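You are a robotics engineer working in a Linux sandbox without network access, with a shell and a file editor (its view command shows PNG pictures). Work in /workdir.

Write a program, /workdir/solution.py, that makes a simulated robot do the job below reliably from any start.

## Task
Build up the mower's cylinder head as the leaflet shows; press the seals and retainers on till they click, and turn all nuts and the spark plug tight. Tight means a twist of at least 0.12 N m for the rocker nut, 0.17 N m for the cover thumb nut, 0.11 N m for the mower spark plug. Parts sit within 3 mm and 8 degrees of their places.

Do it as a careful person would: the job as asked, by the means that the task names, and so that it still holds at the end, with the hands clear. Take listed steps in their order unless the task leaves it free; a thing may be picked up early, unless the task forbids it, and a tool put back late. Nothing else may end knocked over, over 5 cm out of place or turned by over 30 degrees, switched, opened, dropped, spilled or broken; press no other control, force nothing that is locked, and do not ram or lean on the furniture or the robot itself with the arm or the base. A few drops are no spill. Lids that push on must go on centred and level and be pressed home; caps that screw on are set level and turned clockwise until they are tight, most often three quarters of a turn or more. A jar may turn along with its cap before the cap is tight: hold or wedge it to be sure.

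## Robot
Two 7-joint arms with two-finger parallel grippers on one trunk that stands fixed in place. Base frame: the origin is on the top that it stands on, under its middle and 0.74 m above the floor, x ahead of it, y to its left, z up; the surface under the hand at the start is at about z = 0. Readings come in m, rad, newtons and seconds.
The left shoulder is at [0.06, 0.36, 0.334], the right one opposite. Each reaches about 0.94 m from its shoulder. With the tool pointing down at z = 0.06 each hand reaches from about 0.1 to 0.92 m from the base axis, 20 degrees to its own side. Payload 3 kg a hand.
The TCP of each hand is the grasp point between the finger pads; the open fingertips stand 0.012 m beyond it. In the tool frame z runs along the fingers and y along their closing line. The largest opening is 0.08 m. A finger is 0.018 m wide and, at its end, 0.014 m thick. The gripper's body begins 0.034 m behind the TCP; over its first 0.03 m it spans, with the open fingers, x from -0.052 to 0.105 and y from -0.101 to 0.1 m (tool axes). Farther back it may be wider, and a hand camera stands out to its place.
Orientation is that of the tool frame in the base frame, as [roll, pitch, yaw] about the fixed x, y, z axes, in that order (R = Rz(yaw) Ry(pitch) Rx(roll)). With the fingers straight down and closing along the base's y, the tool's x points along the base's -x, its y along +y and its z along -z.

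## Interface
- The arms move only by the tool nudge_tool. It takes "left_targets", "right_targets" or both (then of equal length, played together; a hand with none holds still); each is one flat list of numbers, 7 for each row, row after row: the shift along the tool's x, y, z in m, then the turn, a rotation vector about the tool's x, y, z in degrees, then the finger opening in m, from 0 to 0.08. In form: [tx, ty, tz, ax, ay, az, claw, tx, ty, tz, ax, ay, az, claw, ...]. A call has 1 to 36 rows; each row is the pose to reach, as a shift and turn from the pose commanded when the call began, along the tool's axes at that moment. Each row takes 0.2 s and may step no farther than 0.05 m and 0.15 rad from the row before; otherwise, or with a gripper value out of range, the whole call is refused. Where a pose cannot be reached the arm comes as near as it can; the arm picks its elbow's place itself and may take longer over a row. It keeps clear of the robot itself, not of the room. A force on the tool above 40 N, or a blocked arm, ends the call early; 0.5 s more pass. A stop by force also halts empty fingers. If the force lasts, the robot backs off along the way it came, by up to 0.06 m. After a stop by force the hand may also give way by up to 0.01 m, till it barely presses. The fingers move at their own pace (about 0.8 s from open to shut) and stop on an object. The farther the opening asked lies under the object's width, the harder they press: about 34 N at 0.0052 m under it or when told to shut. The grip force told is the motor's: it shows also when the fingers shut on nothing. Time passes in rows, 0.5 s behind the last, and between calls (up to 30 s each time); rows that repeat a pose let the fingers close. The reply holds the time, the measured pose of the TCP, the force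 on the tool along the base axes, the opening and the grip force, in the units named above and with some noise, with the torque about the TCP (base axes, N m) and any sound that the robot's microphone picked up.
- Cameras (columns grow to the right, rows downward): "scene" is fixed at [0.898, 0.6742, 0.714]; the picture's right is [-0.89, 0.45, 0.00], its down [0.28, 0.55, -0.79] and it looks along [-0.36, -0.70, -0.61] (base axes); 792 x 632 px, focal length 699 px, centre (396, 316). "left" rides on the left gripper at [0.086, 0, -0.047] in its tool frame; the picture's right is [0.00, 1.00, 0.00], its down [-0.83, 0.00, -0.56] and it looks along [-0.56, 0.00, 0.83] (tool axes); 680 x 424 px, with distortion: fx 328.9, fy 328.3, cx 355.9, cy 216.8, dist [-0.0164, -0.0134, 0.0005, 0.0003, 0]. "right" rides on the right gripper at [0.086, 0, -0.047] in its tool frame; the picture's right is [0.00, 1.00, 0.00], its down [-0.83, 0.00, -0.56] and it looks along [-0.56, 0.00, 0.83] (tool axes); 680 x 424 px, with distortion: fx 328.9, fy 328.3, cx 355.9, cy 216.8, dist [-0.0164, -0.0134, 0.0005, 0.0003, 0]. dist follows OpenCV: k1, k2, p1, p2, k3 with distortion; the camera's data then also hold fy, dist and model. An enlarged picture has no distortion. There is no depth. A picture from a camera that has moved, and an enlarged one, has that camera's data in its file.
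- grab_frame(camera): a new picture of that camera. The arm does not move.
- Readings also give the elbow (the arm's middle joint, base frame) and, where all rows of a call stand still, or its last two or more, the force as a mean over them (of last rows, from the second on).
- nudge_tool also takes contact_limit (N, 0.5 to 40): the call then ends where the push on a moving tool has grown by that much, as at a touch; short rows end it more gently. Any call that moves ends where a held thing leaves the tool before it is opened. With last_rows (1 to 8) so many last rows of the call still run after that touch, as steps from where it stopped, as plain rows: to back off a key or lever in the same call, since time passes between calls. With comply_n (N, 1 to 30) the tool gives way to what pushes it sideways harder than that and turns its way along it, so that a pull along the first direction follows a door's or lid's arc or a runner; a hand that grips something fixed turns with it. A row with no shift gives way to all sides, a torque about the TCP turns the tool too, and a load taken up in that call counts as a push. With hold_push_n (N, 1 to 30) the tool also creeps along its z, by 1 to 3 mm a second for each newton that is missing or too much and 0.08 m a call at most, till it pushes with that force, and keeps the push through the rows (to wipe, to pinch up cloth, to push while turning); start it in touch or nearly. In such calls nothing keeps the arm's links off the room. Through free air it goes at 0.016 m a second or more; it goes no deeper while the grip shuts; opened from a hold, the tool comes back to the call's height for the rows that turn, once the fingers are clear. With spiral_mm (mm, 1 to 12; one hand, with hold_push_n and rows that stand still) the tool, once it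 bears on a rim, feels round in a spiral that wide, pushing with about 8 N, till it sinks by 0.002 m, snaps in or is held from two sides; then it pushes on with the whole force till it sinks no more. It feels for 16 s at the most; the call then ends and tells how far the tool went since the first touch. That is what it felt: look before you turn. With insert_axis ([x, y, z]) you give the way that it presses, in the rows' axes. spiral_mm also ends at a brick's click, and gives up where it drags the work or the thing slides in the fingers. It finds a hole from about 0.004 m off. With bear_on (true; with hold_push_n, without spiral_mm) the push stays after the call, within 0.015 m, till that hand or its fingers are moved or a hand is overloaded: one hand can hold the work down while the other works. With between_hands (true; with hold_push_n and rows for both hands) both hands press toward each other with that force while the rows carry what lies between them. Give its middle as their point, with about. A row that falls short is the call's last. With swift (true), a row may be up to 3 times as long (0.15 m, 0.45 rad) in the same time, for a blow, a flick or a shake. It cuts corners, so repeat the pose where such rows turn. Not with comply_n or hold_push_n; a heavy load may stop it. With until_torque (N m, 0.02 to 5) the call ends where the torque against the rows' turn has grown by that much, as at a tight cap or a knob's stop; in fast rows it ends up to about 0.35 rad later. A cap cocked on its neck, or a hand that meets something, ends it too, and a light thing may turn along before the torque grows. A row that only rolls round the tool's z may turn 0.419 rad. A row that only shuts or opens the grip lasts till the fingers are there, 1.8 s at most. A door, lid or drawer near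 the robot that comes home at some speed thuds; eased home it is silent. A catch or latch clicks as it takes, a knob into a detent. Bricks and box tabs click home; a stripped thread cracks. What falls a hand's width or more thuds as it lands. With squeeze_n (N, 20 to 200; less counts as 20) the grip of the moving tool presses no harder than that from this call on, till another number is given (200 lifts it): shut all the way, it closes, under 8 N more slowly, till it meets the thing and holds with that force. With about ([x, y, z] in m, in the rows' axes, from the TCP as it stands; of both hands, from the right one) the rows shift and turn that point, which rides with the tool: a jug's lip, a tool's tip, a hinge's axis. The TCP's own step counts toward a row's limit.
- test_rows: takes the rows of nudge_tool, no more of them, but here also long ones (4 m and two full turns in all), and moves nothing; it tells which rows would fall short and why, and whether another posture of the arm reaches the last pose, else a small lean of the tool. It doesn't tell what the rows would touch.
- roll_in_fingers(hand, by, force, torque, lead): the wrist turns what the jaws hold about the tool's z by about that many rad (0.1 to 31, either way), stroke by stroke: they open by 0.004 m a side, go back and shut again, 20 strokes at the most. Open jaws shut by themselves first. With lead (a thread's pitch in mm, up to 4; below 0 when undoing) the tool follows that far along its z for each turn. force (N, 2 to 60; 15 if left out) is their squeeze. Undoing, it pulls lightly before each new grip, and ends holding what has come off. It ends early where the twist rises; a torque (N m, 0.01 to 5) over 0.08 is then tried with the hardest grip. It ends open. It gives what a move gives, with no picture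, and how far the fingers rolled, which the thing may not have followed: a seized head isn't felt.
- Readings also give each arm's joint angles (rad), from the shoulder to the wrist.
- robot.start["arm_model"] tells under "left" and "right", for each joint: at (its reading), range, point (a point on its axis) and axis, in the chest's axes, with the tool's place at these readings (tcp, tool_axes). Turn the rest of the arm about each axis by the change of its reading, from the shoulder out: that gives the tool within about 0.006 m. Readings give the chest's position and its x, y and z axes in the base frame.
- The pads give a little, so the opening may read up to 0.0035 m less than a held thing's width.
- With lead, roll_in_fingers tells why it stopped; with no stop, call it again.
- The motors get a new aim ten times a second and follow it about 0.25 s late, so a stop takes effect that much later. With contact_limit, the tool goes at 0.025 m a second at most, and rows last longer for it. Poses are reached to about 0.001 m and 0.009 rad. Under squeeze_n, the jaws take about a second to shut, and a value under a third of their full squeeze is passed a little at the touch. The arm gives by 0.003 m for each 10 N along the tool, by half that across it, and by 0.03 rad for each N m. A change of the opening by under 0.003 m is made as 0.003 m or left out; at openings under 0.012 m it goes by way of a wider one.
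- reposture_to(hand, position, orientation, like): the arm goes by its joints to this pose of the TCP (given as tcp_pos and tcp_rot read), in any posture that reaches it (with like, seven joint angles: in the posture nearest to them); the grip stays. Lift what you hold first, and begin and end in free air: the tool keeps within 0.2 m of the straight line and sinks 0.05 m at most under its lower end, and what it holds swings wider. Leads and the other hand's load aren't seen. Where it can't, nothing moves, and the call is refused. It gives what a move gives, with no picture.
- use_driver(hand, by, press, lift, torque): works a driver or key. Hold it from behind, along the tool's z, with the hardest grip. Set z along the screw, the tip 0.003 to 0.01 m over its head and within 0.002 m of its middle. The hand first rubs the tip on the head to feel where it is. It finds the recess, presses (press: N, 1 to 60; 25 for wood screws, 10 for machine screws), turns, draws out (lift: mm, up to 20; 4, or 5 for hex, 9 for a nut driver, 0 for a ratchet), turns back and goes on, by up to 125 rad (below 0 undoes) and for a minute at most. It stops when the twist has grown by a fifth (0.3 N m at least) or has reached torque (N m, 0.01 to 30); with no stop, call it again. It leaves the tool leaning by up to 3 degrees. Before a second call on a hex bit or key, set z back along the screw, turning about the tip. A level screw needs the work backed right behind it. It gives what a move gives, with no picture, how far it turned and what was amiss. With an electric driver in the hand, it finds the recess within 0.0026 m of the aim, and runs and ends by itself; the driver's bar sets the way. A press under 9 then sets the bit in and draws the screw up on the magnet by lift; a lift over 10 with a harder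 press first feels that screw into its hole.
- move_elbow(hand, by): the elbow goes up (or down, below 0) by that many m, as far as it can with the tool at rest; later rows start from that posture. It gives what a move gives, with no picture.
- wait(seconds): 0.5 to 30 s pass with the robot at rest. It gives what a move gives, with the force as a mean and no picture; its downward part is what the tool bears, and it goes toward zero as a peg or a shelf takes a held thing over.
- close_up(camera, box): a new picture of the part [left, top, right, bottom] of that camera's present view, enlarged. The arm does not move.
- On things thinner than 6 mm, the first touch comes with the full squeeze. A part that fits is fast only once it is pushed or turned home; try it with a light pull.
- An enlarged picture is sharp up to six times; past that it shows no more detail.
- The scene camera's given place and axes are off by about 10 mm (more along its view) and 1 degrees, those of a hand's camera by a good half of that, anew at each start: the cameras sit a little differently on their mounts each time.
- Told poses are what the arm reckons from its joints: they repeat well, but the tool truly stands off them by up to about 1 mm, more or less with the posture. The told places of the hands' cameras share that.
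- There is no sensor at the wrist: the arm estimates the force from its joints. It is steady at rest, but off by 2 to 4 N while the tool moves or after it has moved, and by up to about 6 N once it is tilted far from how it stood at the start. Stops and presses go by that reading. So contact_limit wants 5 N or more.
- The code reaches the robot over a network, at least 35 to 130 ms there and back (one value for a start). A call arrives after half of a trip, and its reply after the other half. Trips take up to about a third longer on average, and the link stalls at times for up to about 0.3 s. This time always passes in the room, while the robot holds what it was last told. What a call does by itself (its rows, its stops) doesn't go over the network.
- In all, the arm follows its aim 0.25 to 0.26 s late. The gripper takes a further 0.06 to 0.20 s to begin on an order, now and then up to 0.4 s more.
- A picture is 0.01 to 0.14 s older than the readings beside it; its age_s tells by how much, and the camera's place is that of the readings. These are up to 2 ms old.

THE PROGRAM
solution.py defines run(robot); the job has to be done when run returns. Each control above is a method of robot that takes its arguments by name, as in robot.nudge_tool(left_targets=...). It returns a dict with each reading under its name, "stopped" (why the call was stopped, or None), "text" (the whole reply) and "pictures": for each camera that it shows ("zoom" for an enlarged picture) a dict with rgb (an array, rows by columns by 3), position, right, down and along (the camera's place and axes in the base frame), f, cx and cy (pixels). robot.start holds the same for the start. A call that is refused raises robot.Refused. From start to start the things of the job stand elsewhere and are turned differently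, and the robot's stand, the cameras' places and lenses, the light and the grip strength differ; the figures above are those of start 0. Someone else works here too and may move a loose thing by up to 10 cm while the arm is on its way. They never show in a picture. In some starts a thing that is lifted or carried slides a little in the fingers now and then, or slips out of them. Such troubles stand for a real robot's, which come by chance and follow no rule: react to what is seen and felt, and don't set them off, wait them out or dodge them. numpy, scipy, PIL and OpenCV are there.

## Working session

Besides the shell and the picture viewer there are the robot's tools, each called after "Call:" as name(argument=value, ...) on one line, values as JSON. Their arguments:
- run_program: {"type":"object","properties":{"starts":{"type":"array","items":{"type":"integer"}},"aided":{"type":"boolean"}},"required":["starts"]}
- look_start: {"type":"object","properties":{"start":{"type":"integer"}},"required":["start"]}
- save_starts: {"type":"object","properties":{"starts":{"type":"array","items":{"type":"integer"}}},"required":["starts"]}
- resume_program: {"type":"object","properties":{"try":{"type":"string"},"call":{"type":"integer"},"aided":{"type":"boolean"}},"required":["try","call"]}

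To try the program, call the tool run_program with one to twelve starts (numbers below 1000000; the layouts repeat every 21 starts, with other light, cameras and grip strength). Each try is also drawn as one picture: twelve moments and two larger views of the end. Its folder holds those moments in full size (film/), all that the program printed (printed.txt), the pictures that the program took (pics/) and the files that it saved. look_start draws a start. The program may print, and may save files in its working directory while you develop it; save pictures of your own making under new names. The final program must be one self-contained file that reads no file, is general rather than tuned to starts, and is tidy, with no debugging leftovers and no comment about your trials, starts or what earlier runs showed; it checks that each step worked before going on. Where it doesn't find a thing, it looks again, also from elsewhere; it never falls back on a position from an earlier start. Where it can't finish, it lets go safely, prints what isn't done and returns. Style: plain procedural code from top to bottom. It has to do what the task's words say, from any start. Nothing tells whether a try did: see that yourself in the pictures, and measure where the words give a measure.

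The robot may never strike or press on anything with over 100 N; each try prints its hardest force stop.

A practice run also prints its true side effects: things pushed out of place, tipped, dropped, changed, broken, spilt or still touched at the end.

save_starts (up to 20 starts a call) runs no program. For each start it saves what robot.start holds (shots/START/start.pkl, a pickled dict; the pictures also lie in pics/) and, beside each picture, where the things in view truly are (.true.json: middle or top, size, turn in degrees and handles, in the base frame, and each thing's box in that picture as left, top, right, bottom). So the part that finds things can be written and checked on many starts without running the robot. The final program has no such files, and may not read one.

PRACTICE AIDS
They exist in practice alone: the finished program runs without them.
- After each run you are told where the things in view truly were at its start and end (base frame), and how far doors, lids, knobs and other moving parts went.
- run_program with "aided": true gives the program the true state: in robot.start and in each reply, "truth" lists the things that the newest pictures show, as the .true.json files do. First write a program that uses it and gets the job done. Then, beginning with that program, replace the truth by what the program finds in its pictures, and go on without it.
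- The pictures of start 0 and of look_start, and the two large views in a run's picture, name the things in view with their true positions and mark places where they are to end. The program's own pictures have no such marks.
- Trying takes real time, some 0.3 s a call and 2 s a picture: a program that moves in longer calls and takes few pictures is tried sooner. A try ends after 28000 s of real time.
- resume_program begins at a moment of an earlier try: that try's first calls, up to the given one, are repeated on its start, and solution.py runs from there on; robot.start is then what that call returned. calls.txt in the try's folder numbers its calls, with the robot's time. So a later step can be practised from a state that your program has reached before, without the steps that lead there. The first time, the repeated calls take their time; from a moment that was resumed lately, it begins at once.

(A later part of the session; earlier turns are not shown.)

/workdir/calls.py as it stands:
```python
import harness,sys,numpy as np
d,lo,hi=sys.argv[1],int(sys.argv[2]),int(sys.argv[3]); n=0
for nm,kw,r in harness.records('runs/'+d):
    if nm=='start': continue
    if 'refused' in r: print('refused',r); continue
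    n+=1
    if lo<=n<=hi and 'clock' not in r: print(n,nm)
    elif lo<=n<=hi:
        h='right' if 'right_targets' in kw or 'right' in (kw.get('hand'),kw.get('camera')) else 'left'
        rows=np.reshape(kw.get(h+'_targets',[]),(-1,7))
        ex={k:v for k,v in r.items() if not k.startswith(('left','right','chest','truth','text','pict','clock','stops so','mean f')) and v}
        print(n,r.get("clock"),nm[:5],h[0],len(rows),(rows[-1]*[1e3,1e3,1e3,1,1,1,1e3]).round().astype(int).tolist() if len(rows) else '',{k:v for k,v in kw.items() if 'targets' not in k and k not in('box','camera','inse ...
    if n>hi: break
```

```bash
cd /workdir; cat src/g_fit*
```

```text
# ---------------------------------------------------------------- fitting parts

# In the leaflet's order: the part, the hand, its place on the head, and the tool's yaw there.
STEPS = (
    [(kind, 'left', -30, 26 * s, 0) for kind in ('seal', 'spring', 'retainer') for s in BOTH]
    + [('plate', 'left', 12, 0, 0)]
    + [(kind, 'left', u, 26 * s, 0) for kind, u in (('pushrod', 24), ('rocker', 0), ('rocker nut', 0)) for s in BOTH]
    + [('gasket', 'right', 0, 0, 90), ('cover', 'right', 0, 0, 90), ('thumb nut', 'right', 0, -80, 90),
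       ('thumb nut', 'left', 0, 80, -90), ('plug', 'left', 94, 0, 0)])

PRESSED = {'seal': 9, 'retainer': 12}  # the opening at which the fingertips bear on them

# Height of the TCP over the deck, the tool's tilt, the turn of one stroke, the turns that run the
# part down and draw it tight, and the twist wanted in N m.
THREADS = {
    'rocker nut': dict(height=72.5, tilt=0, sweep=270, turns=8.2, twist=0.12),
    'thumb nut': dict(height=46, tilt=0, sweep=70, turns=7.4, twist=0.17),
    'plug': dict(height=18, tilt=PLUG_TILT, sweep=84, turns=6.3, twist=0.11),
}


def seat_for(axis, kind, height):
    """The load's pose on its place at a height, turned so that the tool has the yaw meant for it."""
    grip_yaw = yaw_of(inv(state['load']['held']))
    if kind in LARGE:
        grip_yaw = 90 if grip_yaw > 0 else -90
    return axis @ pose(z=height, yaw=0 if kind in ('plate', 'rocker') else -grip_yaw)


def set_on(hand, kind, axis):
    """Carries the load to its place and lowers it as far as the hand gets it."""
    part = PARTS[kind]
    for _ in range(3):
        hover = seat_for(axis, kind, part['entry'] + 3)
        travel(hand, raised(hover, 10) @ inv(state['load']['held']), height=carrying_height(kind))
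        state['offered'] = True
        look_in_hand()
        settle(hand, hover @ inv(state['load']['held']), 0.5)
        check_grip(hand, kind)
        note('hover', place_of(inv(hover) @ tcp(hand) @ state['load']['held']), place_of(state['load']['held']))  #dev
        if kind == 'gasket' or lower(seat_for(axis, kind, part['rest'])) or state['clicked']:
            return
        move(hand, raised(hover, 10) @ inv(state['load']['held']), step=10)
    raise Trouble('the %s does not go down onto its place' % kind)


def press(hand, kind, axis, height):
    """Pushes a seal or a retainer from a height down its stem with the fingertips until it clicks."""
    top = max(piece['top'] for piece in SHAPES[kind]) + TIP
    over = axis @ tool(z=height + top + 8)
    for _ in range(2):
        if state['clicked']:
            return
        move(hand, over)
        jaws(hand, PRESSED[kind])
        settle(hand, over)
        feel(hand, axis @ tool(z=PARTS[kind]['seat'] + top - 2))
        for _ in range(30):
            stopped = play_rows(hand, [[0, 0, 1.6, 0, 0, 0, PRESSED[kind]]] * 2)['stopped']
            left = (inv(axis) @ tcp(hand))[2, 3] - top - PARTS[kind]['seat']
            firm = stopped or state[hand + '_ft_force'][2] > 34
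            if state['clicked'] or firm or left < -5:
                break
        note('pressed', state['clicked'], left, state[hand + '_ft_force'])  #dev
        move(hand, raised(over, 12), step=10)
    if not state['clicked'] and not (firm and abs(left) < 2):
        raise Trouble('the %s did not click' % kind)


def turned_about(axis, frame, angle):
    """A pose turned clockwise about an upright axis."""
    return axis @ pose(yaw=-angle) @ inv(axis) @ frame


def start_thread(hand, kind, axis):
    """Turns a nut or the plug in the hand until a light pull shows that its thread has taken."""
    for _ in range(3):
        start = tcp(hand)
        follow(hand, [turned_about(axis, start, angle) for angle in range(7, 36, 7)])
        turned = tcp(hand)
        follow(hand, [raised(turned, 4)] * 3)
        rise = tcp(hand)[2, 3] - turned[2, 3]
        note('pull', rise, state[hand + '_ft_force'])  #dev
        check_grip(hand, kind)
        if rise < 2.2:
            play_rows(hand, [[*(-4 * tcp(hand)[2, :3]), 0, 0, 0, 0]])
            return
        settle(hand, raised(start, 5))
        if not lower(seat_for(axis, kind, PARTS[kind]['rest'])):
            break
    raise Trouble('the thread of the %s does not take' % kind)


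def stroke_start(hand, kind, axis, sweep):
    """Where a stroke begins. The long ones on the rocker nuts use most of the wrist's range."""
    middle = axis @ tool(z=THREADS[kind]['height'], tilt=THREADS[kind]['tilt'])
    return turned_about(axis, middle, wrist_roll(hand, middle) * (kind == 'rocker nut') - sweep / 2)


def turning_rows(tilt, sweep, step, opening):
    """Rows that turn a tilted tool clockwise about the vertical."""
    down = np.array([-np.sin(np.radians(tilt)), 0, np.cos(np.radians(tilt))])
    return [[0, 0, 0, *(down * angle), opening] for angle in np.linspace(0, sweep, int(np.ceil(sweep / step)) + 1)]


def run_down(hand, kind, axis, turns):
    """Grips, turns, lets go and turns back, for so many turns. On a tight part the full grip slips."""
    tilt, sweep = THREADS[kind]['tilt'], THREADS[kind]['sweep']
    step, opening = 8.4 if tilt else 24, PARTS[kind]['width'] + 8
    stroke = turning_rows(tilt, sweep, step, 0) + turning_rows(tilt, sweep, step, opening)[::-1]
    left, stops = int(np.ceil(turns * 360 / sweep)), 0
    while left > 0 and stops < 6:
        if state['opening'][hand] == 0:
            jaws(hand, opening)
        settle(hand, stroke_start(hand, kind, axis, sweep), 1.2)
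        count = min(36 // len(stroke), left) if left > 8 else 1
        if play_rows(hand, stroke * count)['stopped']:
            stops += 1
            jaws(hand, opening)
        else:
            left -= count
        note('stroke', left, state['robot'].spin(kind, axis))  #dev


def resists(hand, kind, axis):
    """Whether a slow stroke on a nut meets the twist that is wanted."""
    thread = THREADS[kind]
    settle(hand, stroke_start(hand, kind, axis, 60), 1.2)
    jaws(hand, 0)
    check_grip(hand, kind)
    stopped = play_rows(hand, turning_rows(0, 60, 10, 0)[1:], until_torque=thread['twist'])['stopped']
    jaws(hand, PARTS[kind]['width'] + 8)
    note('resists', bool(stopped), state['robot'].spin(kind, axis))  #dev
    return bool(stopped)


def flats_resist(hand, axis):
    """Turns the plug by its hexagon. Once it is tight, its corners pry the jaws apart."""
    start = axis @ tool(z=-8, yaw=30, tilt=40)
    jaws(hand, 36)
    settle(hand, raised(start, max(0, tcp(hand)[2, 3] - start[2, 3])), 1.2)
    feel(hand, start, 8)
    settle(hand, start, 1.2)
    play_rows(hand, [[0] * 7] * 2, squeeze_n=26)
    widths = [width(hand)]
    while len(widths) < 11 and widths[-1] < min(widths) + 1.3:
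        play(hand, [turned_about(axis, start, 7 * len(widths))])
        widths.append(width(hand))
    play_rows(hand, [[0, 0, 0, 0, 0, 0, 36]], squeeze_n=200)
    note('flats', widths, state['robot'].spin('plug', axis))  #dev
    if not 19 < min(widths) < 24:
        raise Trouble('the hexagon of the plug is not between the fingers')
    return widths[-1] >= min(widths) + 1.3


def screw(hand, kind, axis):
    """Turns a nut or the plug, which the hand has set on its thread, until it is tight."""
    start_thread(hand, kind, axis)
    release(8)
    run_down(hand, kind, axis, THREADS[kind]['turns'])
    if not any(flats_resist(hand, axis) if kind == 'plug' else resists(hand, kind, axis) for _ in range(8)):
        raise Trouble('the %s does not come tight' % kind)
    if kind != 'plug':
        run_down(hand, kind, axis, 0.5)


def painted(shot, kind, frame):
    """How much of a part's upper rim has its colour in a picture. Steel and black parts always pass."""
    if kind not in LOOKS or LOOKS[kind][0] == 'neutral':
        return 1.0
    face = SHAPES[kind][0]
    pixels = project(shot, apply(frame, at_height(face['points'] - 2 * face['normals'], face['top'])))
    return cv2.remap(coloured(shot, LOOKS[kind][0]), pixels[None].astype(np.float32), None, cv2.INTER_LINEAR).mean()


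def in_place(frame, seat):
    error = inv(seat) @ frame
    return norm(error[:2, 3]) < 2.5 and abs(error[2, 3]) < 3.6 and angle_between(frame, seat) < 5


def locate(hand, kind, seat):
    """Looks for a part on or over its seat, from other sides too if need be. Gives its pose or None."""
    part, others = PARTS[kind], fixtures(hand)
    lifts = np.arange(0, part['entry'] - part['seat'] + 5, 7)
    spread = (0.7, 0.7, 3, 2, 2, 8 if kind == 'plug' else 3 * (kind in TURNED))
    target = place_of(seat) * [1, 1, 0] + [0, 0, DECK + 30]
    best, least = None, 0.5
    for turn in (0, 55, -55):
        if turn or norm(place_of(tcp(hand)) - target) > 150:
            try:
                travel(hand, aim(hand, target, 270 if kind in LARGE else 220, turn, 15), 40, 250)
            except Trouble:
                continue
        else:
            move(hand, raised(tcp(hand), 55))
        shot = picture(hand, np.vstack([around(kind, seat, 12), around(kind, raised(seat, lifts[-1]), 0)]))
        for lift in lifts:
            frame, match = max((fit([shot], kind, raised(seat, lift) @ pose(yaw=yaw), spread, 4, others=others)
                                for yaw in ((0, 15, 30, 45) if kind == 'plug' else (0,))), key=lambda entry: entry[1])
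            colour = painted(shot, kind, frame)
            if lift == 0 or match > 0.5: seen('seated', shot, kind, frame, match, others, seat, [*turn_of(inv(seat) @ frame), colour])  #dev
            if match > 0.5 and colour > 0.15 and in_place(frame, seat):
                return frame
            if match > least and colour > 0.15:
                best, least = frame, match
    return best


def free_hand(hand):
    """Puts down what a hand still holds, or else opens it, and lifts it clear."""
    load = state['load']
    if load and load['hand'] == hand:
        try:
            load['width'] = max(width(hand), 5)
            check_grip(hand, load['kind'])
            put_down(hand)
        except SETBACKS:
            if width(hand) > 3:
                feel(hand, raised(tcp(hand), -tcp(hand)[2, 3]))
            lose(load['kind'], tcp(hand))
        state['load'] = None
    if tcp(hand)[2, 3] < 230 or state['opening'][hand] == 0:
        jaws(hand, min(80, width(hand) + 10))
        move(hand, raised(tcp(hand), max(0, 230 - tcp(hand)[2, 3])))


def bring(hand, kind, axis, found):
    """Gets a part onto its place and makes it fast. found is its pose if it is on the head already."""
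    if found is not None and kind in PRESSED:
        travel(hand, axis @ tool(z=90), height=carrying_height(kind))
        press(hand, kind, axis, (inv(axis) @ found)[2, 3] + 2)
        return
    if found is not None and kind in THREADS:
        goal = axis @ tool(z=max((inv(axis) @ found)[2, 3] + PARTS[kind]['grip'], THREADS[kind]['height']),
                           tilt=THREADS[kind]['tilt'])
        travel(hand, raised(goal, 40), PARTS[kind]['width'] + 8, carrying_height(kind))
        close_on(hand, dict(kind=kind, pose=raised(axis, (inv(axis) @ found)[2, 3])), goal)
        lower(seat_for(axis, kind, PARTS[kind]['rest']))
    elif found is not None:
        thing = dict(kind=kind, pose=found)
        plan = plan_grip(hand, thing)
        if not plan:
            raise Trouble('the %s sits askew and cannot be taken again' % kind)
        take(hand, thing, *plan)
        set_on(hand, kind, axis)
    else:
        fetch(hand, kind)
        set_on(hand, kind, axis)
    if kind in THREADS:
        screw(hand, kind, axis)
        return
    release(13 if kind in LARGE else 8.5)
    if kind in PRESSED:
        press(hand, kind, axis, PARTS[kind]['rest'])


def fit_part(kind, hand, u, v, yaw):
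    """One step of the leaflet, tried again as long as there is hope."""
    axis = state['head'][hand] @ pose(u, v, 0, yaw)
    seat = state['head'][hand] @ pose(u, v, PARTS[kind]['seat'])
    state.update(clicked=False, offered=False)
    found, fast = None, False
    for attempt in range(10):
        if attempt == 2:
            state['fallen'].add(kind)
        try:
            bring(hand, kind, axis, found)
            fast = True
        except SETBACKS as trouble:
            print('Setback in fitting the %s: %s.' % (kind, trouble))
            note('CRASH', __import__('traceback').format_exc().replace('\n', '|')) if not isinstance(trouble, Trouble) else 0  #dev
            note('TROUBLE', trouble, state['robot'].truth(kind, True))  #dev
            act('grab_frame', camera='scene')  #dev
            note('  truth', state['robot'].truth(kind, True))  #dev
            fast = state['clicked'] or kind not in PRESSED and kind not in THREADS
            for either in HANDS:
                free_hand(either)
        if state['offered']:
            use(hand)
            found = locate(hand, kind, seat)
            state['offered'] = found is not None
            if found is not None:
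                state['lost'] = None
            elif not state['lost']:
                lose(kind, seat)
            if found is not None and fast and in_place(found, seat):
                note('DONE', kind, state['robot'].truth(kind))  #dev
                state['fitted'].append((kind, inv(state['head'][hand]) @ seat))
                return
            note('DOUBT', kind, found is not None, state['robot'].truth(kind))  #dev
    raise Trouble('the %s could not be fitted' % kind)


def run(robot):
    """Does the steps of the leaflet one by one, and leaves both hands empty and clear."""
    begin(robot)
    try:
        state['wanted'] = {step[0] for step in STEPS}
        survey()
        for index, step in enumerate(STEPS):
            state['wanted'] = {later[0] for later in STEPS[index:]}
            note('STEP', *step)  #dev
            fit_part(*step)
    except SETBACKS as trouble:
        print('Stopped: %s.' % trouble)
        note('STOPPED', __import__('traceback').format_exc().replace('\n', '|'))  #dev
    for hand in HANDS:
        try:
            free_hand(hand)
            park(hand)
        except SETBACKS as trouble:
            print('The %s hand is not parked: %s.' % (hand, trouble))
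    missing = [step[0] for step in STEPS[len(state['fitted']):]]
    print('Not done: %s.' % ', '.join(missing) if missing else 'The cylinder head is built up.')
```

```bash
cd /workdir; python3 calls.py 030_start37 440 492 -q | cut -c1-260
```

```text
440 749.7 nudge l 3 [0, 0, -4, 0, 0, 0, 0]  -> [415.0, -86.0, 158.6] [-180, -1, 145] F [3.5, -5.1, -9.8] w 17.2 [2.848, -0.963, -1.808, 2.046, -1.068, 1.134, 0.946] 
441 750.4 nudge l 1 [0, 0, 4, 0, 0, 0, 0]  -> [415.0, -86.0, 158.6] [-180, -1, 145] F [3.0, -2.6, -1.0] w 17.2 [2.843, -0.977, -1.801, 2.046, -1.08, 1.145, 0.951] 
442 752.4 nudge l 1 [0, 0, 0, 0, 0, 0, 25]  -> [415.0, -86.0, 158.6] [-180, -1, 145] F [0.1, 1.1, 0.1] w 24.1 [2.845, -0.977, -1.801, 2.046, -1.08, 1.145, 0.951] 
443 755.0 nudge l 11 [0, 0, 1, 1, -1, -74, 25]  -> [414.8, -84.4, 158.0] [-180, -1, -149] F [-1.9, 1.9, -0.8] w 24.1 [2.857, -0.871, -1.861, 2.075, -1.002, 1.037, 2.07] 
444 755.7 nudge l 3 [1, -1, 0, 0, -1, -7, 25]  -> [415.1, -83.6, 159.2] [-180, -1, -149] F [-1.7, 2.0, -0.4] w 24.1 [2.855, -0.867, -1.859, 2.077, -0.998, 1.038, 2.073] 
445 761.9 nudge l 26 [0, 0, 0, 0, 0, 0, 25]  -> [415.1, -83.5, 158.2] [180, -1, -148] F [-3.0, 0.0, -0.8] w 24.8 [2.861, -0.86, -1.866, 2.077, -0.993, 1.031, 2.08] 
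446 762.7 nudge l 2 [1, -2, 0, 0, -1, -7, 25]  -> [415.0, -83.7, 159.6] [-180, -1, -149] F [-3.2, -0.2, -0.7] w 24.8 [2.857, -0.86, -1.861, 2.077, -0.993, 1.035, 2.07] 
447 763.5 nudge l 2 [1, -1, 2, 0, -1, -7, 25]  -> [414.9, -82.2, 159.5] [-180, -1, -148] F [-2.6, -0.4, -1.5] w 24.8 [2.859, -0.843, -1.869, 2.084, -0.979, 1.021, 2.072] 
448 769.7 nudge l 26 [0, 0, 0, 0, 0, 0, 25]  -> [415.5, -81.8, 159.5] [-180, -1, -148] F [-0.7, -0.6, -1.9] w 24.8 [2.855, -0.841, -1.871, 2.087, -0.977, 1.012, 2.077] 
449 770.5 nudge l 2 [3, -3, 2, 0, -1, -6, 25]  -> [415.4, -81.9, 159.5] [-180, -1, -148] F [-0.6, -0.6, -2.0] w 24.8 [2.855, -0.841, -1.871, 2.087, -0.979, 1.012, 2.072] 
450 771.2 nudge l 2 [2, -3, 2, 0, -1, -6, 25]  -> [416.0, -81.1, 159.7] [-180, -1, -147] F [-0.3, -0.2, -1.0] w 24.8 [2.852, -0.84, -1.869, 2.089, -0.977, 1.011, 2.079] 
451 777.6 nudge l 26 [0, 0, 0, 0, 0, 0, 25]  -> [415.4, -81.3, 160.3] [-180, -1, -147] F [-1.6, 1.0, -0.6] w 24.8 [2.859, -0.829, -1.878, 2.086, -0.956, 1.007, 2.073] 
452 778.4 nudge l 2 [3, -3, 2, 0, -1, -6, 25]  -> [415.7, -80.9, 160.2] [-180, -1, -147] F [-1.3, -0.8, -0.8] w 24.8 [2.857, -0.829, -1.876, 2.087, -0.958, 1.007, 2.068] 
453 779.1 nudge l 2 [3, -3, 2, 0, -1, -6, 25]  -> [415.8, -80.8, 160.2] [-180, -1, -147] F [0.3, -1.5, -1.2] w 25.1 [2.855, -0.827, -1.878, 2.089, -0.958, 1.004, 2.08] 
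454 785.5 nudge l 26 [0, 0, 0, 0, 0, 0, 25]  -> [415.9, -80.7, 161.1] [-180, -1, -146] F [2.1, -2.1, -1.4] w 25.1 [2.857, -0.812, -1.883, 2.094, -0.949, 0.988, 2.08] 
455 786.4 nudge l 2 [4, -3, 3, 0, -1, -5, 25]  -> [415.8, -80.6, 161.2] [-180, -1, -146] F [2.9, -3.6, -2.3] w 25.4 [2.855, -0.813, -1.883, 2.094, -0.946, 0.99, 2.08] 
456 787.2 nudge l 2 [4, -3, 3, 0, -1, -5, 25]  -> [415.8, -80.4, 161.2] [-180, -1, -146] F [2.8, -5.4, -2.7] w 25.7 [2.855, -0.813, -1.881, 2.094, -0.946, 0.99, 2.079] 
457 793.5 nudge l 26 [0, 0, 0, 0, 0, 0, 25]  -> [416.0, -80.3, 161.8] [-180, -1, -146] F [0.9, -3.0, -1.1] w 25.1 [2.854, -0.808, -1.883, 2.096, -0.941, 0.984, 2.086] 
458 794.2 nudge l 2 [4, -4, 4, 0, -1, -4, 25]  -> [416.1, -80.2, 161.7] [-179, -1, -146] F [1.0, -3.1, -1.3] w 25.1 [2.854, -0.808, -1.883, 2.096, -0.942, 0.984, 2.084] 
459 795.0 nudge l 2 [4, -4, 4, -1, -1, -5, 25]  -> [416.1, -80.1, 161.6] [-180, -1, -146] F [1.7, -4.2, -3.7] w 25.4 [2.859, -0.794, -1.892, 2.098, -0.927, 0.974, 2.073] 
460 801.2 nudge l 26 [0, 0, 0, 0, 0, 0, 25]  -> [416.4, -79.9, 161.7] [-179, -1, -145] F [0.3, -3.7, -2.0] w 25.4 [2.857, -0.794, -1.892, 2.1, -0.927, 0.97, 2.084] 
461 802.0 nudge l 2 [4, -4, 4, -1, -1, -4, 25]  -> [416.5, -79.8, 161.8] [-179, -1, -146] F [0.6, -3.5, -2.0] w 25.4 [2.855, -0.794, -1.892, 2.1, -0.927, 0.972, 2.079] 
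462 802.8 nudge l 2 [5, -4, 4, -1, -1, -4, 25]  -> [416.4, -79.8, 161.9] [-180, -1, -145] F [0.7, -4.1, -2.8] w 25.4 [2.859, -0.794, -1.892, 2.096, -0.923, 0.976, 2.08] 
463 809.2 nudge l 26 [0, 0, 0, 0, 0, 0, 25]  -> [416.7, -79.7, 162.5] [-180, -1, -145] F [0.6, -5.1, -2.8] w 25.7 [2.861, -0.791, -1.895, 2.096, -0.916, 0.974, 2.08] 
464 809.9 nudge l 2 [5, -4, 5, 0, -1, -4, 25]  -> [416.8, -79.5, 162.6] [-180, -1, -146] F [1.1, -5.0, -3.1] w 25.7 [2.859, -0.791, -1.894, 2.096, -0.918, 0.976, 2.075] 
465 810.7 nudge l 2 [5, -4, 5, 0, -1, -4, 25]  -> [416.6, -79.4, 162.5] [-179, -1, -145] F [2.2, -6.5, -1.9] w 25.7 [2.855, -0.789, -1.894, 2.101, -0.92, 0.967, 2.084] 
466 817.0 nudge l 26 [0, 0, 0, 0, 0, 0, 25]  -> [416.6, -79.5, 162.8] [-180, -1, -145] F [0.5, -7.2, 0.1] w 25.7 [2.861, -0.784, -1.897, 2.1, -0.915, 0.969, 2.084] 
467 817.8 nudge l 2 [5, -4, 5, 0, -1, -4, 25]  -> [417.2, -79.0, 162.6] [-179, -1, -145] F [1.3, -6.0, -0.1] w 25.7 [2.859, -0.784, -1.897, 2.1, -0.916, 0.965, 2.082] 
468 818.6 nudge l 2 [6, -4, 5, -1, -1, -4, 25]  -> [417.2, -79.0, 162.6] [-179, -1, -145] F [1.4, -6.1, -0.2] w 25.7 [2.859, -0.784, -1.897, 2.1, -0.916, 0.965, 2.082] 
469 820.4 nudge l 26 [0, 0, 0, 0, 0, 0, 25]  -> [416.7, -86.3, 163.7] [-178, 0, 163] F [-11.7, 6.1, -0.2] w 16.2 [2.833, -0.906, -1.826, 2.075, -1.035, 1.051, 1.244] {'stopped': 'stopped in row 5 (left hand): the force on the tool passed its limit at 48 N (the
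470 822.4 nudge l 1 [0, 0, 0, 0, 0, 0, 25]  -> [416.7, -86.2, 163.6] [-178, 0, 163] F [-0.8, -0.2, -2.0] w 24.4 [2.833, -0.904, -1.826, 2.075, -1.035, 1.051, 1.246] 
471 824.5 nudge l 9 [2, 0, 6, -2, -1, -55, 25]  -> [419.5, -85.6, 159.1] [-179, 0, -149] F [0.3, 2.1, -2.1] w 24.4 [2.857, -0.874, -1.859, 2.07, -1.023, 1.037, 2.073] 
472 825.3 nudge l 3 [4, 3, 1, -1, 0, -8, 25]  -> [419.4, -85.6, 159.0] [-179, 0, -149] F [0.4, 2.1, -2.1] w 24.4 [2.857, -0.876, -1.859, 2.07, -1.023, 1.037, 2.073] 
473 831.7 nudge l 26 [0, 0, 0, 0, 0, 0, 25]  -> [419.5, -85.0, 159.3] [-179, 0, -148] F [0.1, 0.1, -1.6] w 24.8 [2.854, -0.869, -1.861, 2.073, -1.014, 1.028, 2.084] 
474 832.5 nudge l 2 [4, 2, 1, -1, 0, -7, 25]  -> [418.7, -83.9, 160.2] [-179, 0, -149] F [0.4, 0.1, -1.4] w 24.8 [2.848, -0.869, -1.855, 2.079, -1.014, 1.028, 2.075] 
475 833.3 nudge l 3 [4, 1, 2, -1, 0, -7, 25]  -> [419.1, -83.9, 160.4] [-179, 0, -148] F [-0.7, 0.0, -1.5] w 24.8 [2.855, -0.85, -1.868, 2.079, -0.995, 1.014, 2.073] 
476 839.6 nudge l 26 [0, 0, 0, 0, 0, 0, 25]  -> [419.0, -83.4, 159.9] [-180, 0, -148] F [0.5, 1.0, -0.8] w 24.8 [2.859, -0.852, -1.871, 2.073, -0.986, 1.023, 2.075] 
477 840.5 nudge l 2 [5, 0, 2, 0, 0, -6, 25]  -> [418.9, -83.6, 160.0] [-180, -1, -148] F [0.0, 1.4, -1.1] w 24.8 [2.859, -0.852, -1.869, 2.073, -0.988, 1.023, 2.077] 
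478 841.2 nudge l 2 [4, 1, 2, 0, -1, -6, 25]  -> [418.9, -82.6, 160.5] [-180, 0, -148] F [0.5, 0.4, -1.3] w 24.8 [2.861, -0.836, -1.876, 2.079, -0.974, 1.011, 2.07] 
479 847.4 nudge l 26 [0, 0, 0, 0, 0, 0, 25]  -> [419.3, -82.2, 161.1] [-179, 0, -147] F [-2.2, 2.8, -1.3] w 24.4 [2.854, -0.836, -1.873, 2.084, -0.983, 1.007, 2.084] 
480 850.8 nudge l 14 [6, 0, 3, -1, 0, 99, 25]  -> [414.5, -86.0, 157.5] [-180, 0, 113] F [-1.4, 1.4, -1.8] w 24.4 [2.819, -1.058, -1.756, 2.053, -1.164, 1.194, 0.433] 
481 851.8 nudge l 2 [0, 0, 0, 0, 0, 0, 25]  -> [414.3, -84.7, 158.3] [-180, 0, 114] F [-1.4, 1.2, -2.0] w 24.4 [2.812, -1.052, -1.754, 2.059, -1.169, 1.187, 0.447] 
482 852.8 nudge l 1 [0, 0, 0, 0, 0, 0, 0]  -> [414.1, -84.8, 158.2] [-180, 0, 114] F [-2.1, 0.9, -1.9] w 17.2 [2.812, -1.052, -1.752, 2.059, -1.169, 1.187, 0.447] 
483 854.1 nudge l 6 [0, 0, 0, 0, 0, 60, 0] {'until_torque': 0.12} -> [414.7, -84.7, 158.2] [180, 0, 90] F [-1.4, 1.9, -0.8] w 17.2 [2.806, -1.087, -1.735, 2.056, -1.196, 1.216, 0.047] {'stopped': 'stopped in row 4 (left hand): the torque grew by the amount ask
484 855.1 nudge l 1 [0, 0, 0, 0, 0, 0, 25]  -> [414.8, -84.7, 158.2] [180, 0, 90] F [-0.9, 0.5, -1.6] w 25.1 [2.806, -1.087, -1.735, 2.056, -1.197, 1.216, 0.049] 
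485 859.1 nudge l 18 [-1, 0, 0, 0, 0, -128, 25]  -> [415.5, -84.2, 158.6] [-180, 0, -149] F [-1.3, 1.3, -1.5] w 25.1 [2.855, -0.881, -1.852, 2.072, -1.018, 1.054, 2.077] 
486 859.9 nudge l 2 [1, -1, 1, 0, 0, -7, 25]  -> [415.4, -84.3, 158.5] [180, 0, -149] F [-1.4, 1.4, -1.5] w 25.1 [2.855, -0.881, -1.852, 2.072, -1.018, 1.054, 2.075] 
487 866.1 nudge l 26 [0, 0, 0, 0, 0, 0, 25]  -> [415.5, -83.6, 158.9] [180, 0, -148] F [-1.8, -0.3, -2.0] w 24.4 [2.859, -0.869, -1.859, 2.072, -1.0, 1.047, 2.077] 
488 867.1 nudge l 2 [0, 0, -55, 0, 0, 0, 25]  -> [415.3, -83.1, 213.9] [-180, 0, -149] F [-0.3, 0.5, -2.2] w 24.4 [2.789, -0.81, -1.742, 2.061, -0.909, 1.121, 2.03] 
489 close_up
490 870.9 nudge l 15 [-296, 420, -128, 0, 0, 31, 25]  -> [450.6, 430.1, 338.8] [-180, 0, -180] F [-1.2, 1.7, -1.2] w 24.4 [1.299, -1.344, -1.049, 2.421, -1.021, 1.721, 0.682] 
491 872.9 move_ l 0  {'hand': 'left', 'by': 0.2} -> [450.8, 429.1, 339.9] [-180, 0, -180] F [-1.7, 1.3, -0.8] w 24.4 [0.421, -0.548, -0.545, 2.515, -0.3, 1.129, 0.077] 
492 874.7 nudge r 6 [-2, 159, 97, 0, 28, 0, 80]  -> [450.9, -269.3, 242.9] [-180, -28, 180] F [1.5, -3.0, 0.9] w 79.9 [-0.105, -0.035, 0.291, 2.309, 0.096, 1.346, 0.14] 
```

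```bash
cd /workdir; cat src/d_survey* src/e_fallen*
```

```text
# ---------------------------------------------------------------- finding things

# How things look from above: colour, the height of their foot over the table, the turns to try.
LOOKS = {
    'head': ('grey', DECK, range(-40, 41, 5)),
    'cover': ('neutral', 0, range(-90, 90, 10)),
    'gasket': ('warm', 16, range(-90, 90, 10)),
    'rack': ('warm', 0, range(-90, 90, 10)),
    'plate': ('warm', 0, range(-90, 90, 15)),
    'rocker': ('red', 0, range(-180, 180, 15)),
    'spring': ('blue', 0, [0]),
    'retainer': ('warm', 0, [0]),
    'thumb nut': ('neutral', 0, [0]),
    'rocker nut': ('neutral', 0, [0]),
    'seal': ('green', 0, [0]),
}
ROUND = ('spring', 'retainer', 'thumb nut', 'rocker nut', 'seal')
SOCKETS = [('pushrod', -49.5, 8), ('pushrod', -8.7, 8), ('plug', 44.3, 26)]  # along the rack, and foot height


def begin(robot):
    state.clear()
    state.update(robot.start, robot=robot, things=[], fitted=[], fixed=[], head={}, sockets=set(SOCKETS),
                 homes={}, fallen=set(), lost=None, load=None, clicked=False, table_tint={})
    state['lens'] = {hand: robot.start['pictures'][hand] for hand in HANDS}
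    state['opening'] = {hand: min(80, width(hand)) for hand in HANDS}
    state['told mount'] = {hand: inv(tcp(hand)) @ camera_pose(state['lens'][hand]) for hand in HANDS}
    state['mount'] = dict(state['told mount'])


def aim(hand, target, distance, yaw, tilt):
    """The tool pose from which the camera looks at a point."""
    turned = tool(yaw=yaw, tilt=tilt)
    return pose(*(target - apply(turned @ state['mount'][hand], [0, 0, distance]))) @ turned


def look_down(hand, x, y, height, tilt=28):
    """Brings the camera over a spot, or as near to it as the arm reaches."""
    turned = tool(tilt=tilt)
    goal = pose(*([x, y, height] - place_of(turned @ state['mount'][hand]))) @ turned
    outward = (place_of(goal) - shoulder(hand))[:2]
    for _ in range(40):
        if stretch(hand, goal) > 660 or not reachable(hand, goal):
            goal = pose(*((-10 if stretch(hand, goal) > 500 else 10) * outward / norm(outward))) @ goal
    travel(hand, goal, 80, height=min(230, goal[2, 3]))
    raise_elbow(hand)


def table_height(hand):
    return state['head'][hand][2, 3] - DECK if hand in state['head'] else 0.0


def tints(shot):
    """Red against green, green against blue and brightness of each pixel, less those of the table."""
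    red, green, blue = np.moveaxis(np.log(shot['smooth'] + 4), 2, 0)
    tint = np.dstack([red - green, green - blue, (red + green + blue) / 3])
    if shot['wide']:
        pixels = project(shot, np.mgrid[330:680:6, -480:480:6, 0:1].reshape(3, -1).T).round().astype(int)
        pixels = pixels[(pixels >= 0).all(1) & (pixels < tint.shape[1::-1]).all(1)]
        if len(pixels) > 300:
            state['table_tint'][shot['hand']] = np.median(tint[pixels[:, 1], pixels[:, 0]], 0)
    return tint - state['table_tint'][shot['hand']].astype(np.float32)


def colour_of(kind):
    return LOOKS[kind][0] if kind in LOOKS else 'neutral'


def coloured(shot, colour):
    """How surely each pixel is of a colour, from 0 to 1."""
    if colour in shot:
        return shot[colour]
    tint = shot['tint'] = shot['tint'] if 'tint' in shot else tints(shot)
    hue, spread, least, most = {'blue': (-127, 30, 0.4, 9), 'green': (160, 30, 0.25, 9), 'red': (0, 25, 0.3, 9),
                                'warm': (78, 30, 0.15, 9)}.get(colour, (-135, 35, 0.09, 0.4))
    strength = np.hypot(tint[..., 0], tint[..., 1])
    sure = np.abs(wrap(np.degrees(np.arctan2(tint[..., 1], tint[..., 0])) - hue)) < spread
    if colour == 'grey':
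        sure &= tint[..., 2] > -0.2
    shot[colour] = (sure * (strength < most) * np.clip(2 * strength / least - 1.5, 0, 1)).astype(np.float32)
    return shot[colour]


def stencil(kind, turn, cell):
    """A filter that answers to a thing's upper face in its colour with another colour round it."""
    points = apply(pose(yaw=turn), at_height(SHAPES[kind][0]['points'], 0))[:, :2] / cell
    half = int(np.abs(points).max() + 9 / cell) + 2
    face = np.zeros((2 * half + 1,) * 2, np.uint8)
    cv2.fillConvexPoly(face, ((points[:, ::-1] + half) * 16).round().astype(np.int32), 1, shift=4)
    away = cv2.distanceTransform(1 - face, cv2.DIST_L2, 3) * cell
    band = (away > 2.5) & (away < 8)
    return (face / face.sum() - band / band.sum()).astype(np.float32)


def candidates(shot, kind, reach):
    """Poses under the camera at which a picture has a patch like the thing, the best first."""
    colour, foot, turns = LOOKS[kind]
    foot += table_height(shot['hand'])
    face = SHAPES[kind][0]
    size = np.abs(face['points']).max()
    cell = 1.0 if size < 20 else 2.0 if size < 50 else 3.0
    steps = np.arange(-reach - size, reach + size, cell)
    xs, ys = place_of(eye_of(shot))[:2, None] + steps
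    height = foot + (face['top'] if face['top'] - face['bottom'] < 20 else 0.7 * face['top'])
    spots = np.stack(np.meshgrid(xs, ys, [height], indexing='ij'), -1)[:, :, 0]
    patch = cv2.remap(coloured(shot, colour), project(shot, spots).astype(np.float32), None, cv2.INTER_LINEAR)
    answers = np.array([cv2.filter2D(patch, -1, stencil(kind, turn, cell)) for turn in turns])
    score, found = answers.max(0), []
    while score.max() > 0.3 and len(found) < 12:
        i, j = np.unravel_index(score.argmax(), score.shape)
        if np.hypot(steps[i], steps[j]) < reach:
            found.append(pose(xs[i], ys[j], foot, turns[answers[:, i, j].argmax()]))
        cv2.circle(score, (int(j), int(i)), int(1.2 * size / cell), 0, -1)
    return found


def silhouette(shot, pieces, frame):
    """The pixels that some slabs of a thing cover."""
    mask = np.zeros(shot['rgb'].shape[:2], np.uint8)
    for piece in pieces:
        rims = np.vstack([at_height(piece['points'], piece[z]) for z in ('top', 'bottom')])
        pixels = np.clip(project(shot, apply(frame, rims)), -2000, 2000)
        cv2.fillConvexPoly(mask, cv2.convexHull((pixels * 16).astype(np.int32)), 1, shift=4)
    return mask


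def colour_scores(shot, colours, kind, frame, span, pieces=None):
    """How well colours fill a thing, or its first pieces, and stay out of a band round it, for each shift."""
    span = int(span)
    body = silhouette(shot, solids(SHAPES[kind])[:pieces], frame)
    away = cv2.distanceTransform(1 - silhouette(shot, solids(SHAPES[kind]), frame), cv2.DIST_L2, 3)
    band = np.abs(away / pixel_scale(shot, frame) - 4) < 3
    if not body.any() or not band.any():
        return np.zeros((2 * span + 1,) * 2)
    u, v, wide, high = cv2.boundingRect(band.astype(np.uint8) | body)
    kernel = (body / body.sum() - band / band.sum()).astype(np.float32)[v:v + high, u:u + wide]
    mask = np.pad(np.max([coloured(shot, colour) for colour in colours], 0), span)
    return cv2.matchTemplate(mask[v:v + high + 2 * span, u:u + wide + 2 * span], kernel, cv2.TM_CCORR)


def centre_on_colour(shot, kind, frame, search):
    shift, likeness = peak(colour_scores(shot, [colour_of(kind)], kind, frame, search * pixel_scale(shot, frame), 1))
    return shifted(shot, frame, shift), likeness


def in_view(shot, frame, things, itself=None):
    """Whether a picture has a free view of a small thing at a pose."""
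    points = apply(frame, at_height(box(-9, 9, -9, 9), 14))
    pixels, eye = project(shot, points), place_of(eye_of(shot))
    blockers = [(fingers(shot['opening']), shot['tool'])]
    blockers += [(SHAPES[thing['kind']], thing['pose']) for thing in things if thing is not itself]
    return ((pixels > 12).all() and (pixels < np.array(shot['rgb'].shape[1::-1]) - 12).all()
            and not any(hidden(points, eye, shape, where).sum() > 1 for shape, where in blockers))


def fixtures(hand):
    """The head with what is fitted to it, and the other things that stay where they are."""
    head = state['head'][hand]
    return ([dict(kind='head', pose=head)] + state['fixed']
            + [dict(kind=kind, pose=head @ seat) for kind, seat in state['fitted']])


def obstacles(hand, *apart):
    return [thing for thing in fixtures(hand) + state['things'] if not any(thing is other for other in apart)]


def distance(one, other):
    return norm(place_of(one['pose'])[:2] - place_of(other['pose'])[:2])


def room(frame, things):
    """How far the middle of a thing's foot is from other things."""
    return clearance(place_of(frame)[None] + [0, 0, 2], things)


def recognise(shot, kind, guess, others):
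    """The thing that a picture from above shows near a guess, with a measure of how sure that is."""
    turns = range(-12, 13, 4) if len(LOOKS[kind][2]) > 1 else [0]
    search = max(18, np.abs(SHAPES[kind][0]['points']).max() / 2)
    frame, likeness = max((centre_on_colour(shot, kind, guess @ pose(yaw=turn), search) for turn in turns),
                          key=lambda entry: entry[1])
    frame, match = fit([shot], kind, frame, (1.5, 1.5, 0, 0, 0, 3 * (len(turns) > 1)), others=others)
    if kind == 'rack':
        plug = pose(0, *SOCKETS[-1][1:])
        frame = max((frame, frame @ pose(yaw=180)), key=lambda rack: np.sum(
            (1 - coloured(shot, 'warm')) * silhouette(shot, SHAPES['plug'][:1], rack @ plug)))
    return dict(kind=kind, pose=frame, sure=likeness * match)


def belongings(thing):
    """What goes with a thing: the rack's load and the gasket's board."""
    if thing['kind'] == 'rack':
        return [dict(kind=socket[0], pose=thing['pose'] @ pose(0, *socket[1:]), socket=socket)
                for socket in sorted(state['sockets'])]
    if thing['kind'] == 'gasket':
        return [dict(kind='board', pose=raised(thing['pose'], -LOOKS['gasket'][1]))]
    return []


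def scan(shots):
    """Renews the list of standing things wherever the pictures look down on the table."""
    fixed = fixtures(shots[0]['hand'])
    things, pool = [thing for thing in state['things'] if thing.get('stray')], []
    for thing in (thing for thing in state['things'] if thing['kind'] in LOOKS and not thing.get('stray')):
        views = [shot for shot in shots if in_view(shot, thing['pose'], fixed + state['things'], thing)]
        faces = [coloured(shot, LOOKS[thing['kind']][0])[silhouette(shot, SHAPES[thing['kind']][:1], thing['pose']) > 0]
                 for shot in views]
        if not views or max(face.mean() for face in faces) > 0.3:
            pool.append(dict(thing, sure=min(thing['sure'], 0.5)))
    for kinds in (('cover', 'gasket', 'rack'), ('plate', 'rocker'), ROUND):
        known = fixed + things
        rivals = [thing for thing in pool if thing['kind'] in kinds]
        for shot in shots:
            for kind in (kind for kind in kinds if kind in state['wanted'] or kind == 'rack'):
                for guess in candidates(shot, kind, 0.62 * eye_of(shot)[2, 3]):
                    if guess[0, 3] < 720 and in_view(shot, guess, known) and room(guess, known) > 0:
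                        rivals.append(recognise(shot, kind, guess, known))
        for thing in sorted(rivals, key=lambda rival: -rival['sure']):
            if thing['sure'] > 0.33 and room(thing['pose'], fixed + things) > 5:
                things += [thing] + belongings(thing)
    state['things'] = things
    note('scan', ' '.join('%s(%.0f,%.0f)' % (t['kind'], *t['pose'][:2, 3]) for t in things))  #dev


def find_head():
    """Looks down from high up until the head is seen. Gives its pose and that picture."""
    for x, y in ((430, 0), (480, 150), (480, -100)):
        look_down('left', x, y, 500, 32)
        shot = picture('left')
        fits = [fit([shot], 'head', guess, (8, 8, 8, 0, 0, 4), 8) for guess in candidates(shot, 'head', 260)[:2]]
        head, match = max(fits, key=lambda entry: entry[1], default=(None, 0))
        note('head', match)  #dev
        if match > 0.55:
            return raised(head, DECK - head[2, 3]), shot
    raise Trouble('the cylinder head is not to be seen')


def calibrate(hand, head):
    """Views the head from all round, to learn where it is for this arm and how the camera sits."""
    marks = apply(head, np.vstack([at_height(HEXAGON, 0) * 1.25, [(110, 0, -25)], at_height(box(-30, 0, -30, 30), 50)]))
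    shots = []
    for reach, yaw, tilt in ((260, 0, 34), (185, 0, 0), (190, 45, 10), (185, -50, 3), (230, -100, 20), (185, -150, 5)):
        travel(hand, aim(hand, place_of(head) + [10, 0, 0], reach, yaw * SIDE[hand], tilt), 80, height=200)
        act('wait', seconds=0.5)
        shots.append(picture(hand, marks))
    for search in (15, 3):
        head, match = fit(shots, 'head', head, (10, 10, 5, 0, 0, 3), search, mount_spread=(5, 5, 5, 0.7, 0.7, 0.7))
    note('calibrated', hand, head[:3, 3], yaw_of(head), match)  #dev
    if match < 0.6:
        state['mount'][hand] = state['told mount'][hand]
        return False
    state['head'][hand] = head
    return True


def find_leaflet(shot):
    """The leaflet stands behind the head, leaning back."""
    foot = state['head']['left'] @ pose(-120, 0, -DECK)
    foot[1, 3] = 0
    frame = best_yaw(shot, 'leaflet', foot @ pose(pitch=63), range(-16, 17, 2), 90)
    frame = fit([shot], 'leaflet', frame, (40, 40, 0, 0, 0, 0), 90, pivot=foot)[0]
    frame = fit([shot], 'leaflet', frame, (5, 5, 0, 0, 2, 2), pivot=pose(*place_of(frame), yaw_of(frame)))[0]
    note('leaflet', frame[:3, 3], yaw_of(frame), fit([shot], 'leaflet', frame, (0.1, 0, 0, 0, 0, 0))[1])  #dev
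    return dict(kind='leaflet', pose=frame)


def overview(hand, shift=0):
    """Pictures of one arm's half of the table."""
    use(hand)
    shots = []
    for x, y in ((380, 290), (540, 230)):
        look_down(hand, x + abs(shift) / 2, state['head'][hand][1, 3] + (y + shift) * SIDE[hand], 440)
        shots.append(picture(hand))
    return shots


def survey():
    """Measures the head with both arms and lists the things on the table."""
    use('left')
    head, first = find_head()
    shots = []
    for hand in ('right', 'left'):
        use(hand)
        if not any(calibrate(hand, head) for _ in range(2)):
            raise Trouble('the head could not be measured with the %s camera' % hand)
        shots += overview(hand)
    state['fixed'].append(find_leaflet(first))
    scan(shots)
# ---------------------------------------------------------------- parts that have fallen

# rolls: the turns about its x axis at which a part may come to rest. hold: the height on it at which
# it is taken to stand it up again. tips: the lean from which it falls over. also: a second colour.
# lifts: how high it may lie, borne by the board's ribs. least: the share of its outline that must match.
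FALLS = {
    'seal': dict(rolls=(0, 90, 180), hold=6, tips=50, also='neutral'),
    'spring': dict(rolls=(0, 90), hold=19, tips=39),
    'retainer': dict(rolls=(0, 90, 180), hold=7, tips=75),
    'plate': dict(rolls=(0, 155), hold=1.4, tips=85),
    'pushrod': dict(rolls=(90, 78), hold=80, tips=0),
    'rocker': dict(rolls=(0, 90, -90, 180), hold=10.5, tips=35),
    'rocker nut': dict(rolls=(0, 90, 180), hold=9, tips=40),
    'gasket': dict(rolls=(0,), lifts=(0, 8, 16), least=0.7),
    'cover': dict(rolls=(0,), lifts=(0, 8), least=0.6),
    'thumb nut': dict(rolls=(0, 85, 180), hold=26, tips=25, also='warm'),
    'plug': dict(rolls=(90,), hold=50, tips=0),
}
LARGE = ('gasket', 'cover')  # these look the same after half a turn
OTHER_END = {'spring': pose(z=30, roll=180), 'pushrod': pose(z=94, roll=180)}  # alike at both ends
TABLE = slab(box(-215, 275, -585, 585), 0.1, -1, 0, flat=True)  # measured from the head


def toppled(thing):
    return thing['pose'][2, 2] < 0.85


def colours_of(kind):
    return {colour_of(kind), FALLS[kind].get('also', colour_of(kind))}


def resting(kind, frame):
    """A part turned as in a pose, with its middle over the origin and its lowest point level with it."""
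    points = apply(frame, SKINS[kind])
    return pose(*-(points.min(0) + points.max(0))[:2] / 2, -points[:, 2].min()) @ frame


def bare_faces(shot, things):
    """For each pixel the height of the flat face that it should show, or nan at and near all else."""
    pieces = [(piece, thing['pose']) for thing in things for piece in SHAPES[thing['kind']]]
    pieces.sort(key=lambda entry: entry[1][2, 3] + entry[0]['top'])
    heights = np.full(shot['rgb'].shape[:2], np.nan)
    border = np.ones((9, 9), np.uint8)
    for piece, frame in [(TABLE, raised(state['head'][shot['hand']], -DECK))] + pieces:
        face = dict(piece, bottom=piece['top'])
        heights[cv2.dilate(silhouette(shot, [face if 'bottom' not in piece else piece], frame), border) > 0] = np.nan
        if piece.get('flat'):
            heights[cv2.erode(silhouette(shot, [face], frame), border) > 0] = frame[2, 3] + piece['top']
    heights[cv2.dilate(silhouette(shot, fingers(shot['opening']), shot['tool']), border, iterations=3) > 0] = np.nan
    return heights


def strays(shot, kind, things):
    """Spots where a picture has something on a face that should be bare, each with its promise."""
    heights = bare_faces(shot, things)
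    edges = (np.abs(edge_field(shot)) > 0.62) & ~np.isnan(heights)
    colour = cv2.dilate(coloured(shot, colour_of(kind)), np.ones((3, 3)))
    count, labels = cv2.connectedComponents(cv2.dilate(edges.astype(np.uint8), np.ones((5, 5))))
    lens = np.array([[shot['f'], 0, shot['cx']], [0, shot['fy'], shot['cy']], [0, 0, 1]])
    eye, found = eye_of(shot), []
    for label in range(1, count):
        patch = edges & (labels == label)
        if patch.sum() > 20:
            pixel = np.argwhere(patch).mean(0)[None, None, ::-1] + 0.5
            ray = eye[:3, :3] @ [*cv2.undistortPoints(pixel, lens, np.array(shot['dist'])).ravel(), 1]
            floor = np.median(heights[patch])
            spot = place_of(eye) + ray * (floor + 7 - eye[2, 3]) / ray[2] - [0, 0, 7]
            found.append(((colour[patch].mean() + 0.2) * min(patch.sum(), 100), spot))
    return found


def attitudes(shot, kind, spot, search):
    """For each way that a part may lie, the poses near a spot that best suit a picture from above."""
    guesses = []
    for roll, lift in product(FALLS[kind]['rolls'], FALLS[kind].get('lifts', [0])):
        lying = raised(resting(kind, pose(roll=roll)), lift)
        step = 360 if kind in ROUND and roll % 180 == 0 else 4 if kind in LARGE + ('pushrod',) else 10
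        rated = []
        for yaw in range(0, 180 if kind in LARGE else 360, step):
            frame = pose(*spot, yaw) @ lying
            points, along, weights = outline(shot, kind, frame)
            span = search * pixel_scale(shot, frame)
            shift, score = peak(edge_scores(shot, *drawn(shot, frame, points, along), weights, span)
                                + colour_scores(shot, colours_of(kind), kind, frame, span))
            rated.append((score, yaw, shifted(shot, frame, shift)))
        for _ in range(2):
            if rated:
                _, yaw, frame = max(rated, key=lambda entry: entry[:2])
                guesses.append(frame)
                rated = [entry for entry in rated if abs(wrap(entry[1] - yaw)) > 40]
    return guesses


def side_views(hand, spot):
    """Two tool poses from which the camera has a slanting view of a spot."""
    things, target, views = obstacles(hand), spot[None] + [0, 0, 8], []
    options = [aim(hand, spot, 330, yaw, 0) for yaw in range(-180, 180, 20)]
    for view in sorted(options, key=lambda view: abs(wrist_roll(hand, view))):
        eye = place_of(view @ state['mount'][hand])
        if (len(views) < 2 and reachable(hand, view) and clearance(apply(view, PALM), things) > 25
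                and all(abs(wrap(yaw_of(view) - yaw_of(other))) > 70 for other in views)
                and not any(hidden(target, eye, SHAPES[t['kind']], t['pose'])[0] for t in fixtures(hand))):
            views.append(view)
    return views


def rate(shots, kind, guess, floor):
    """Fits one way that a part may lie. It scores by the length of edge and the colour that bear it out."""
    leeway = 1 if kind in ROUND and abs(guess[2, 2]) > 0.9 else 6
    spread = (2, 2, 0.3 * leeway, leeway, leeway / 3, 6 * (leeway > 1))
    others = [thing for thing in obstacles(shots[0]['hand']) if thing['kind'] != kind]
    frame, match = fit(shots, kind, guess, spread, 2, middle_of(kind, guess), others)
    length = sum(outline(shot, kind, frame, others)[2].sum() for shot in shots)
    face = silhouette(shots[0], SHAPES[kind][:1], frame) > 0
    colour = (coloured(shots[0], colour_of(kind)) * face).sum() / (face.sum() + 1)
    afloat = apply(frame, SKINS[kind])[:, 2].min() - floor
    merit = match + 0.5 * min(colour, 0.7) - 0.8 - 0.05 * np.clip(abs(afloat) - 1.2, 0, 3)
    if match < FALLS[kind].get('least', 0):
        merit = min(merit, 0)
    note('  rate', angle_between(frame, pose()), match, colour, afloat, length, merit * length)  #dev
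    return merit * length, dict(kind=kind, pose=raised(frame, -min(afloat, 1)), shot=shots[0], spread=spread,
                                floor=floor + afloat * (afloat > 2.5), stray=True)


def examine(hand, kind, spot):
    """Finds out from three sides how a part lies at a spot. Gives it, or None if it is not there."""
    size = norm(SKINS[kind] - SKINS[kind].mean(0), axis=1).max()
    search = 10 + 0.4 * size
    if kind in LARGE:
        search, spot = size, np.array([*spot[:2], table_height(hand)])
    region = spot + np.vstack([at_height(box(-1, 1, -1, 1), z) for z in (0, 0.4)]) * (size + search)
    use(hand)
    look_down(hand, *spot[:2], 330)
    shots = [picture(hand, region)]
    guesses = attitudes(shots[0], kind, spot, search)
    for view in side_views(hand, spot):
        travel(hand, view, 80, view[2, 3])
        shots.append(picture(hand, region))
    for shot in shots: seen('examine', shot, kind, pose(*spot), 0, obstacles(hand), pose(*spot), [state['robot'].truth(kind, True)] if shot is shots[0] else '')  #dev
    rated = [rate(shots, kind, guess, spot[2]) for guess in guesses]
    score, best = max(rated, key=lambda entry: entry[0])
    note('examined', kind, score, place_of(middle_of(kind, best['pose'])), angle_between(best['pose'], pose()))  #dev
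    return best if score > 0 else None


def search_for(kind, shots, known):
    """Examines what the pictures show besides the known things, until it proves to be a fallen part."""
    spots = [entry for shot in shots for entry in strays(shot, kind, fixtures(shot['hand']) + known)]
    for shot in shots: seen('search', shot, kind, pose(), 0, fixtures(shot['hand']) + known, pose(), len(spots))  #dev
    tried = []
    for _, spot in sorted(spots, key=lambda entry: -entry[0]):
        if len(tried) < 4 and all(norm(spot - other) > 25 for other in tried):
            tried.append(spot)
            thing = examine(hand_at(spot), kind, spot)
            if thing:
                state['things'] = [other for other in state['things']
                                   if other['kind'] not in FALLS or distance(other, thing) > 12] + [thing]
                return True
    return False
```

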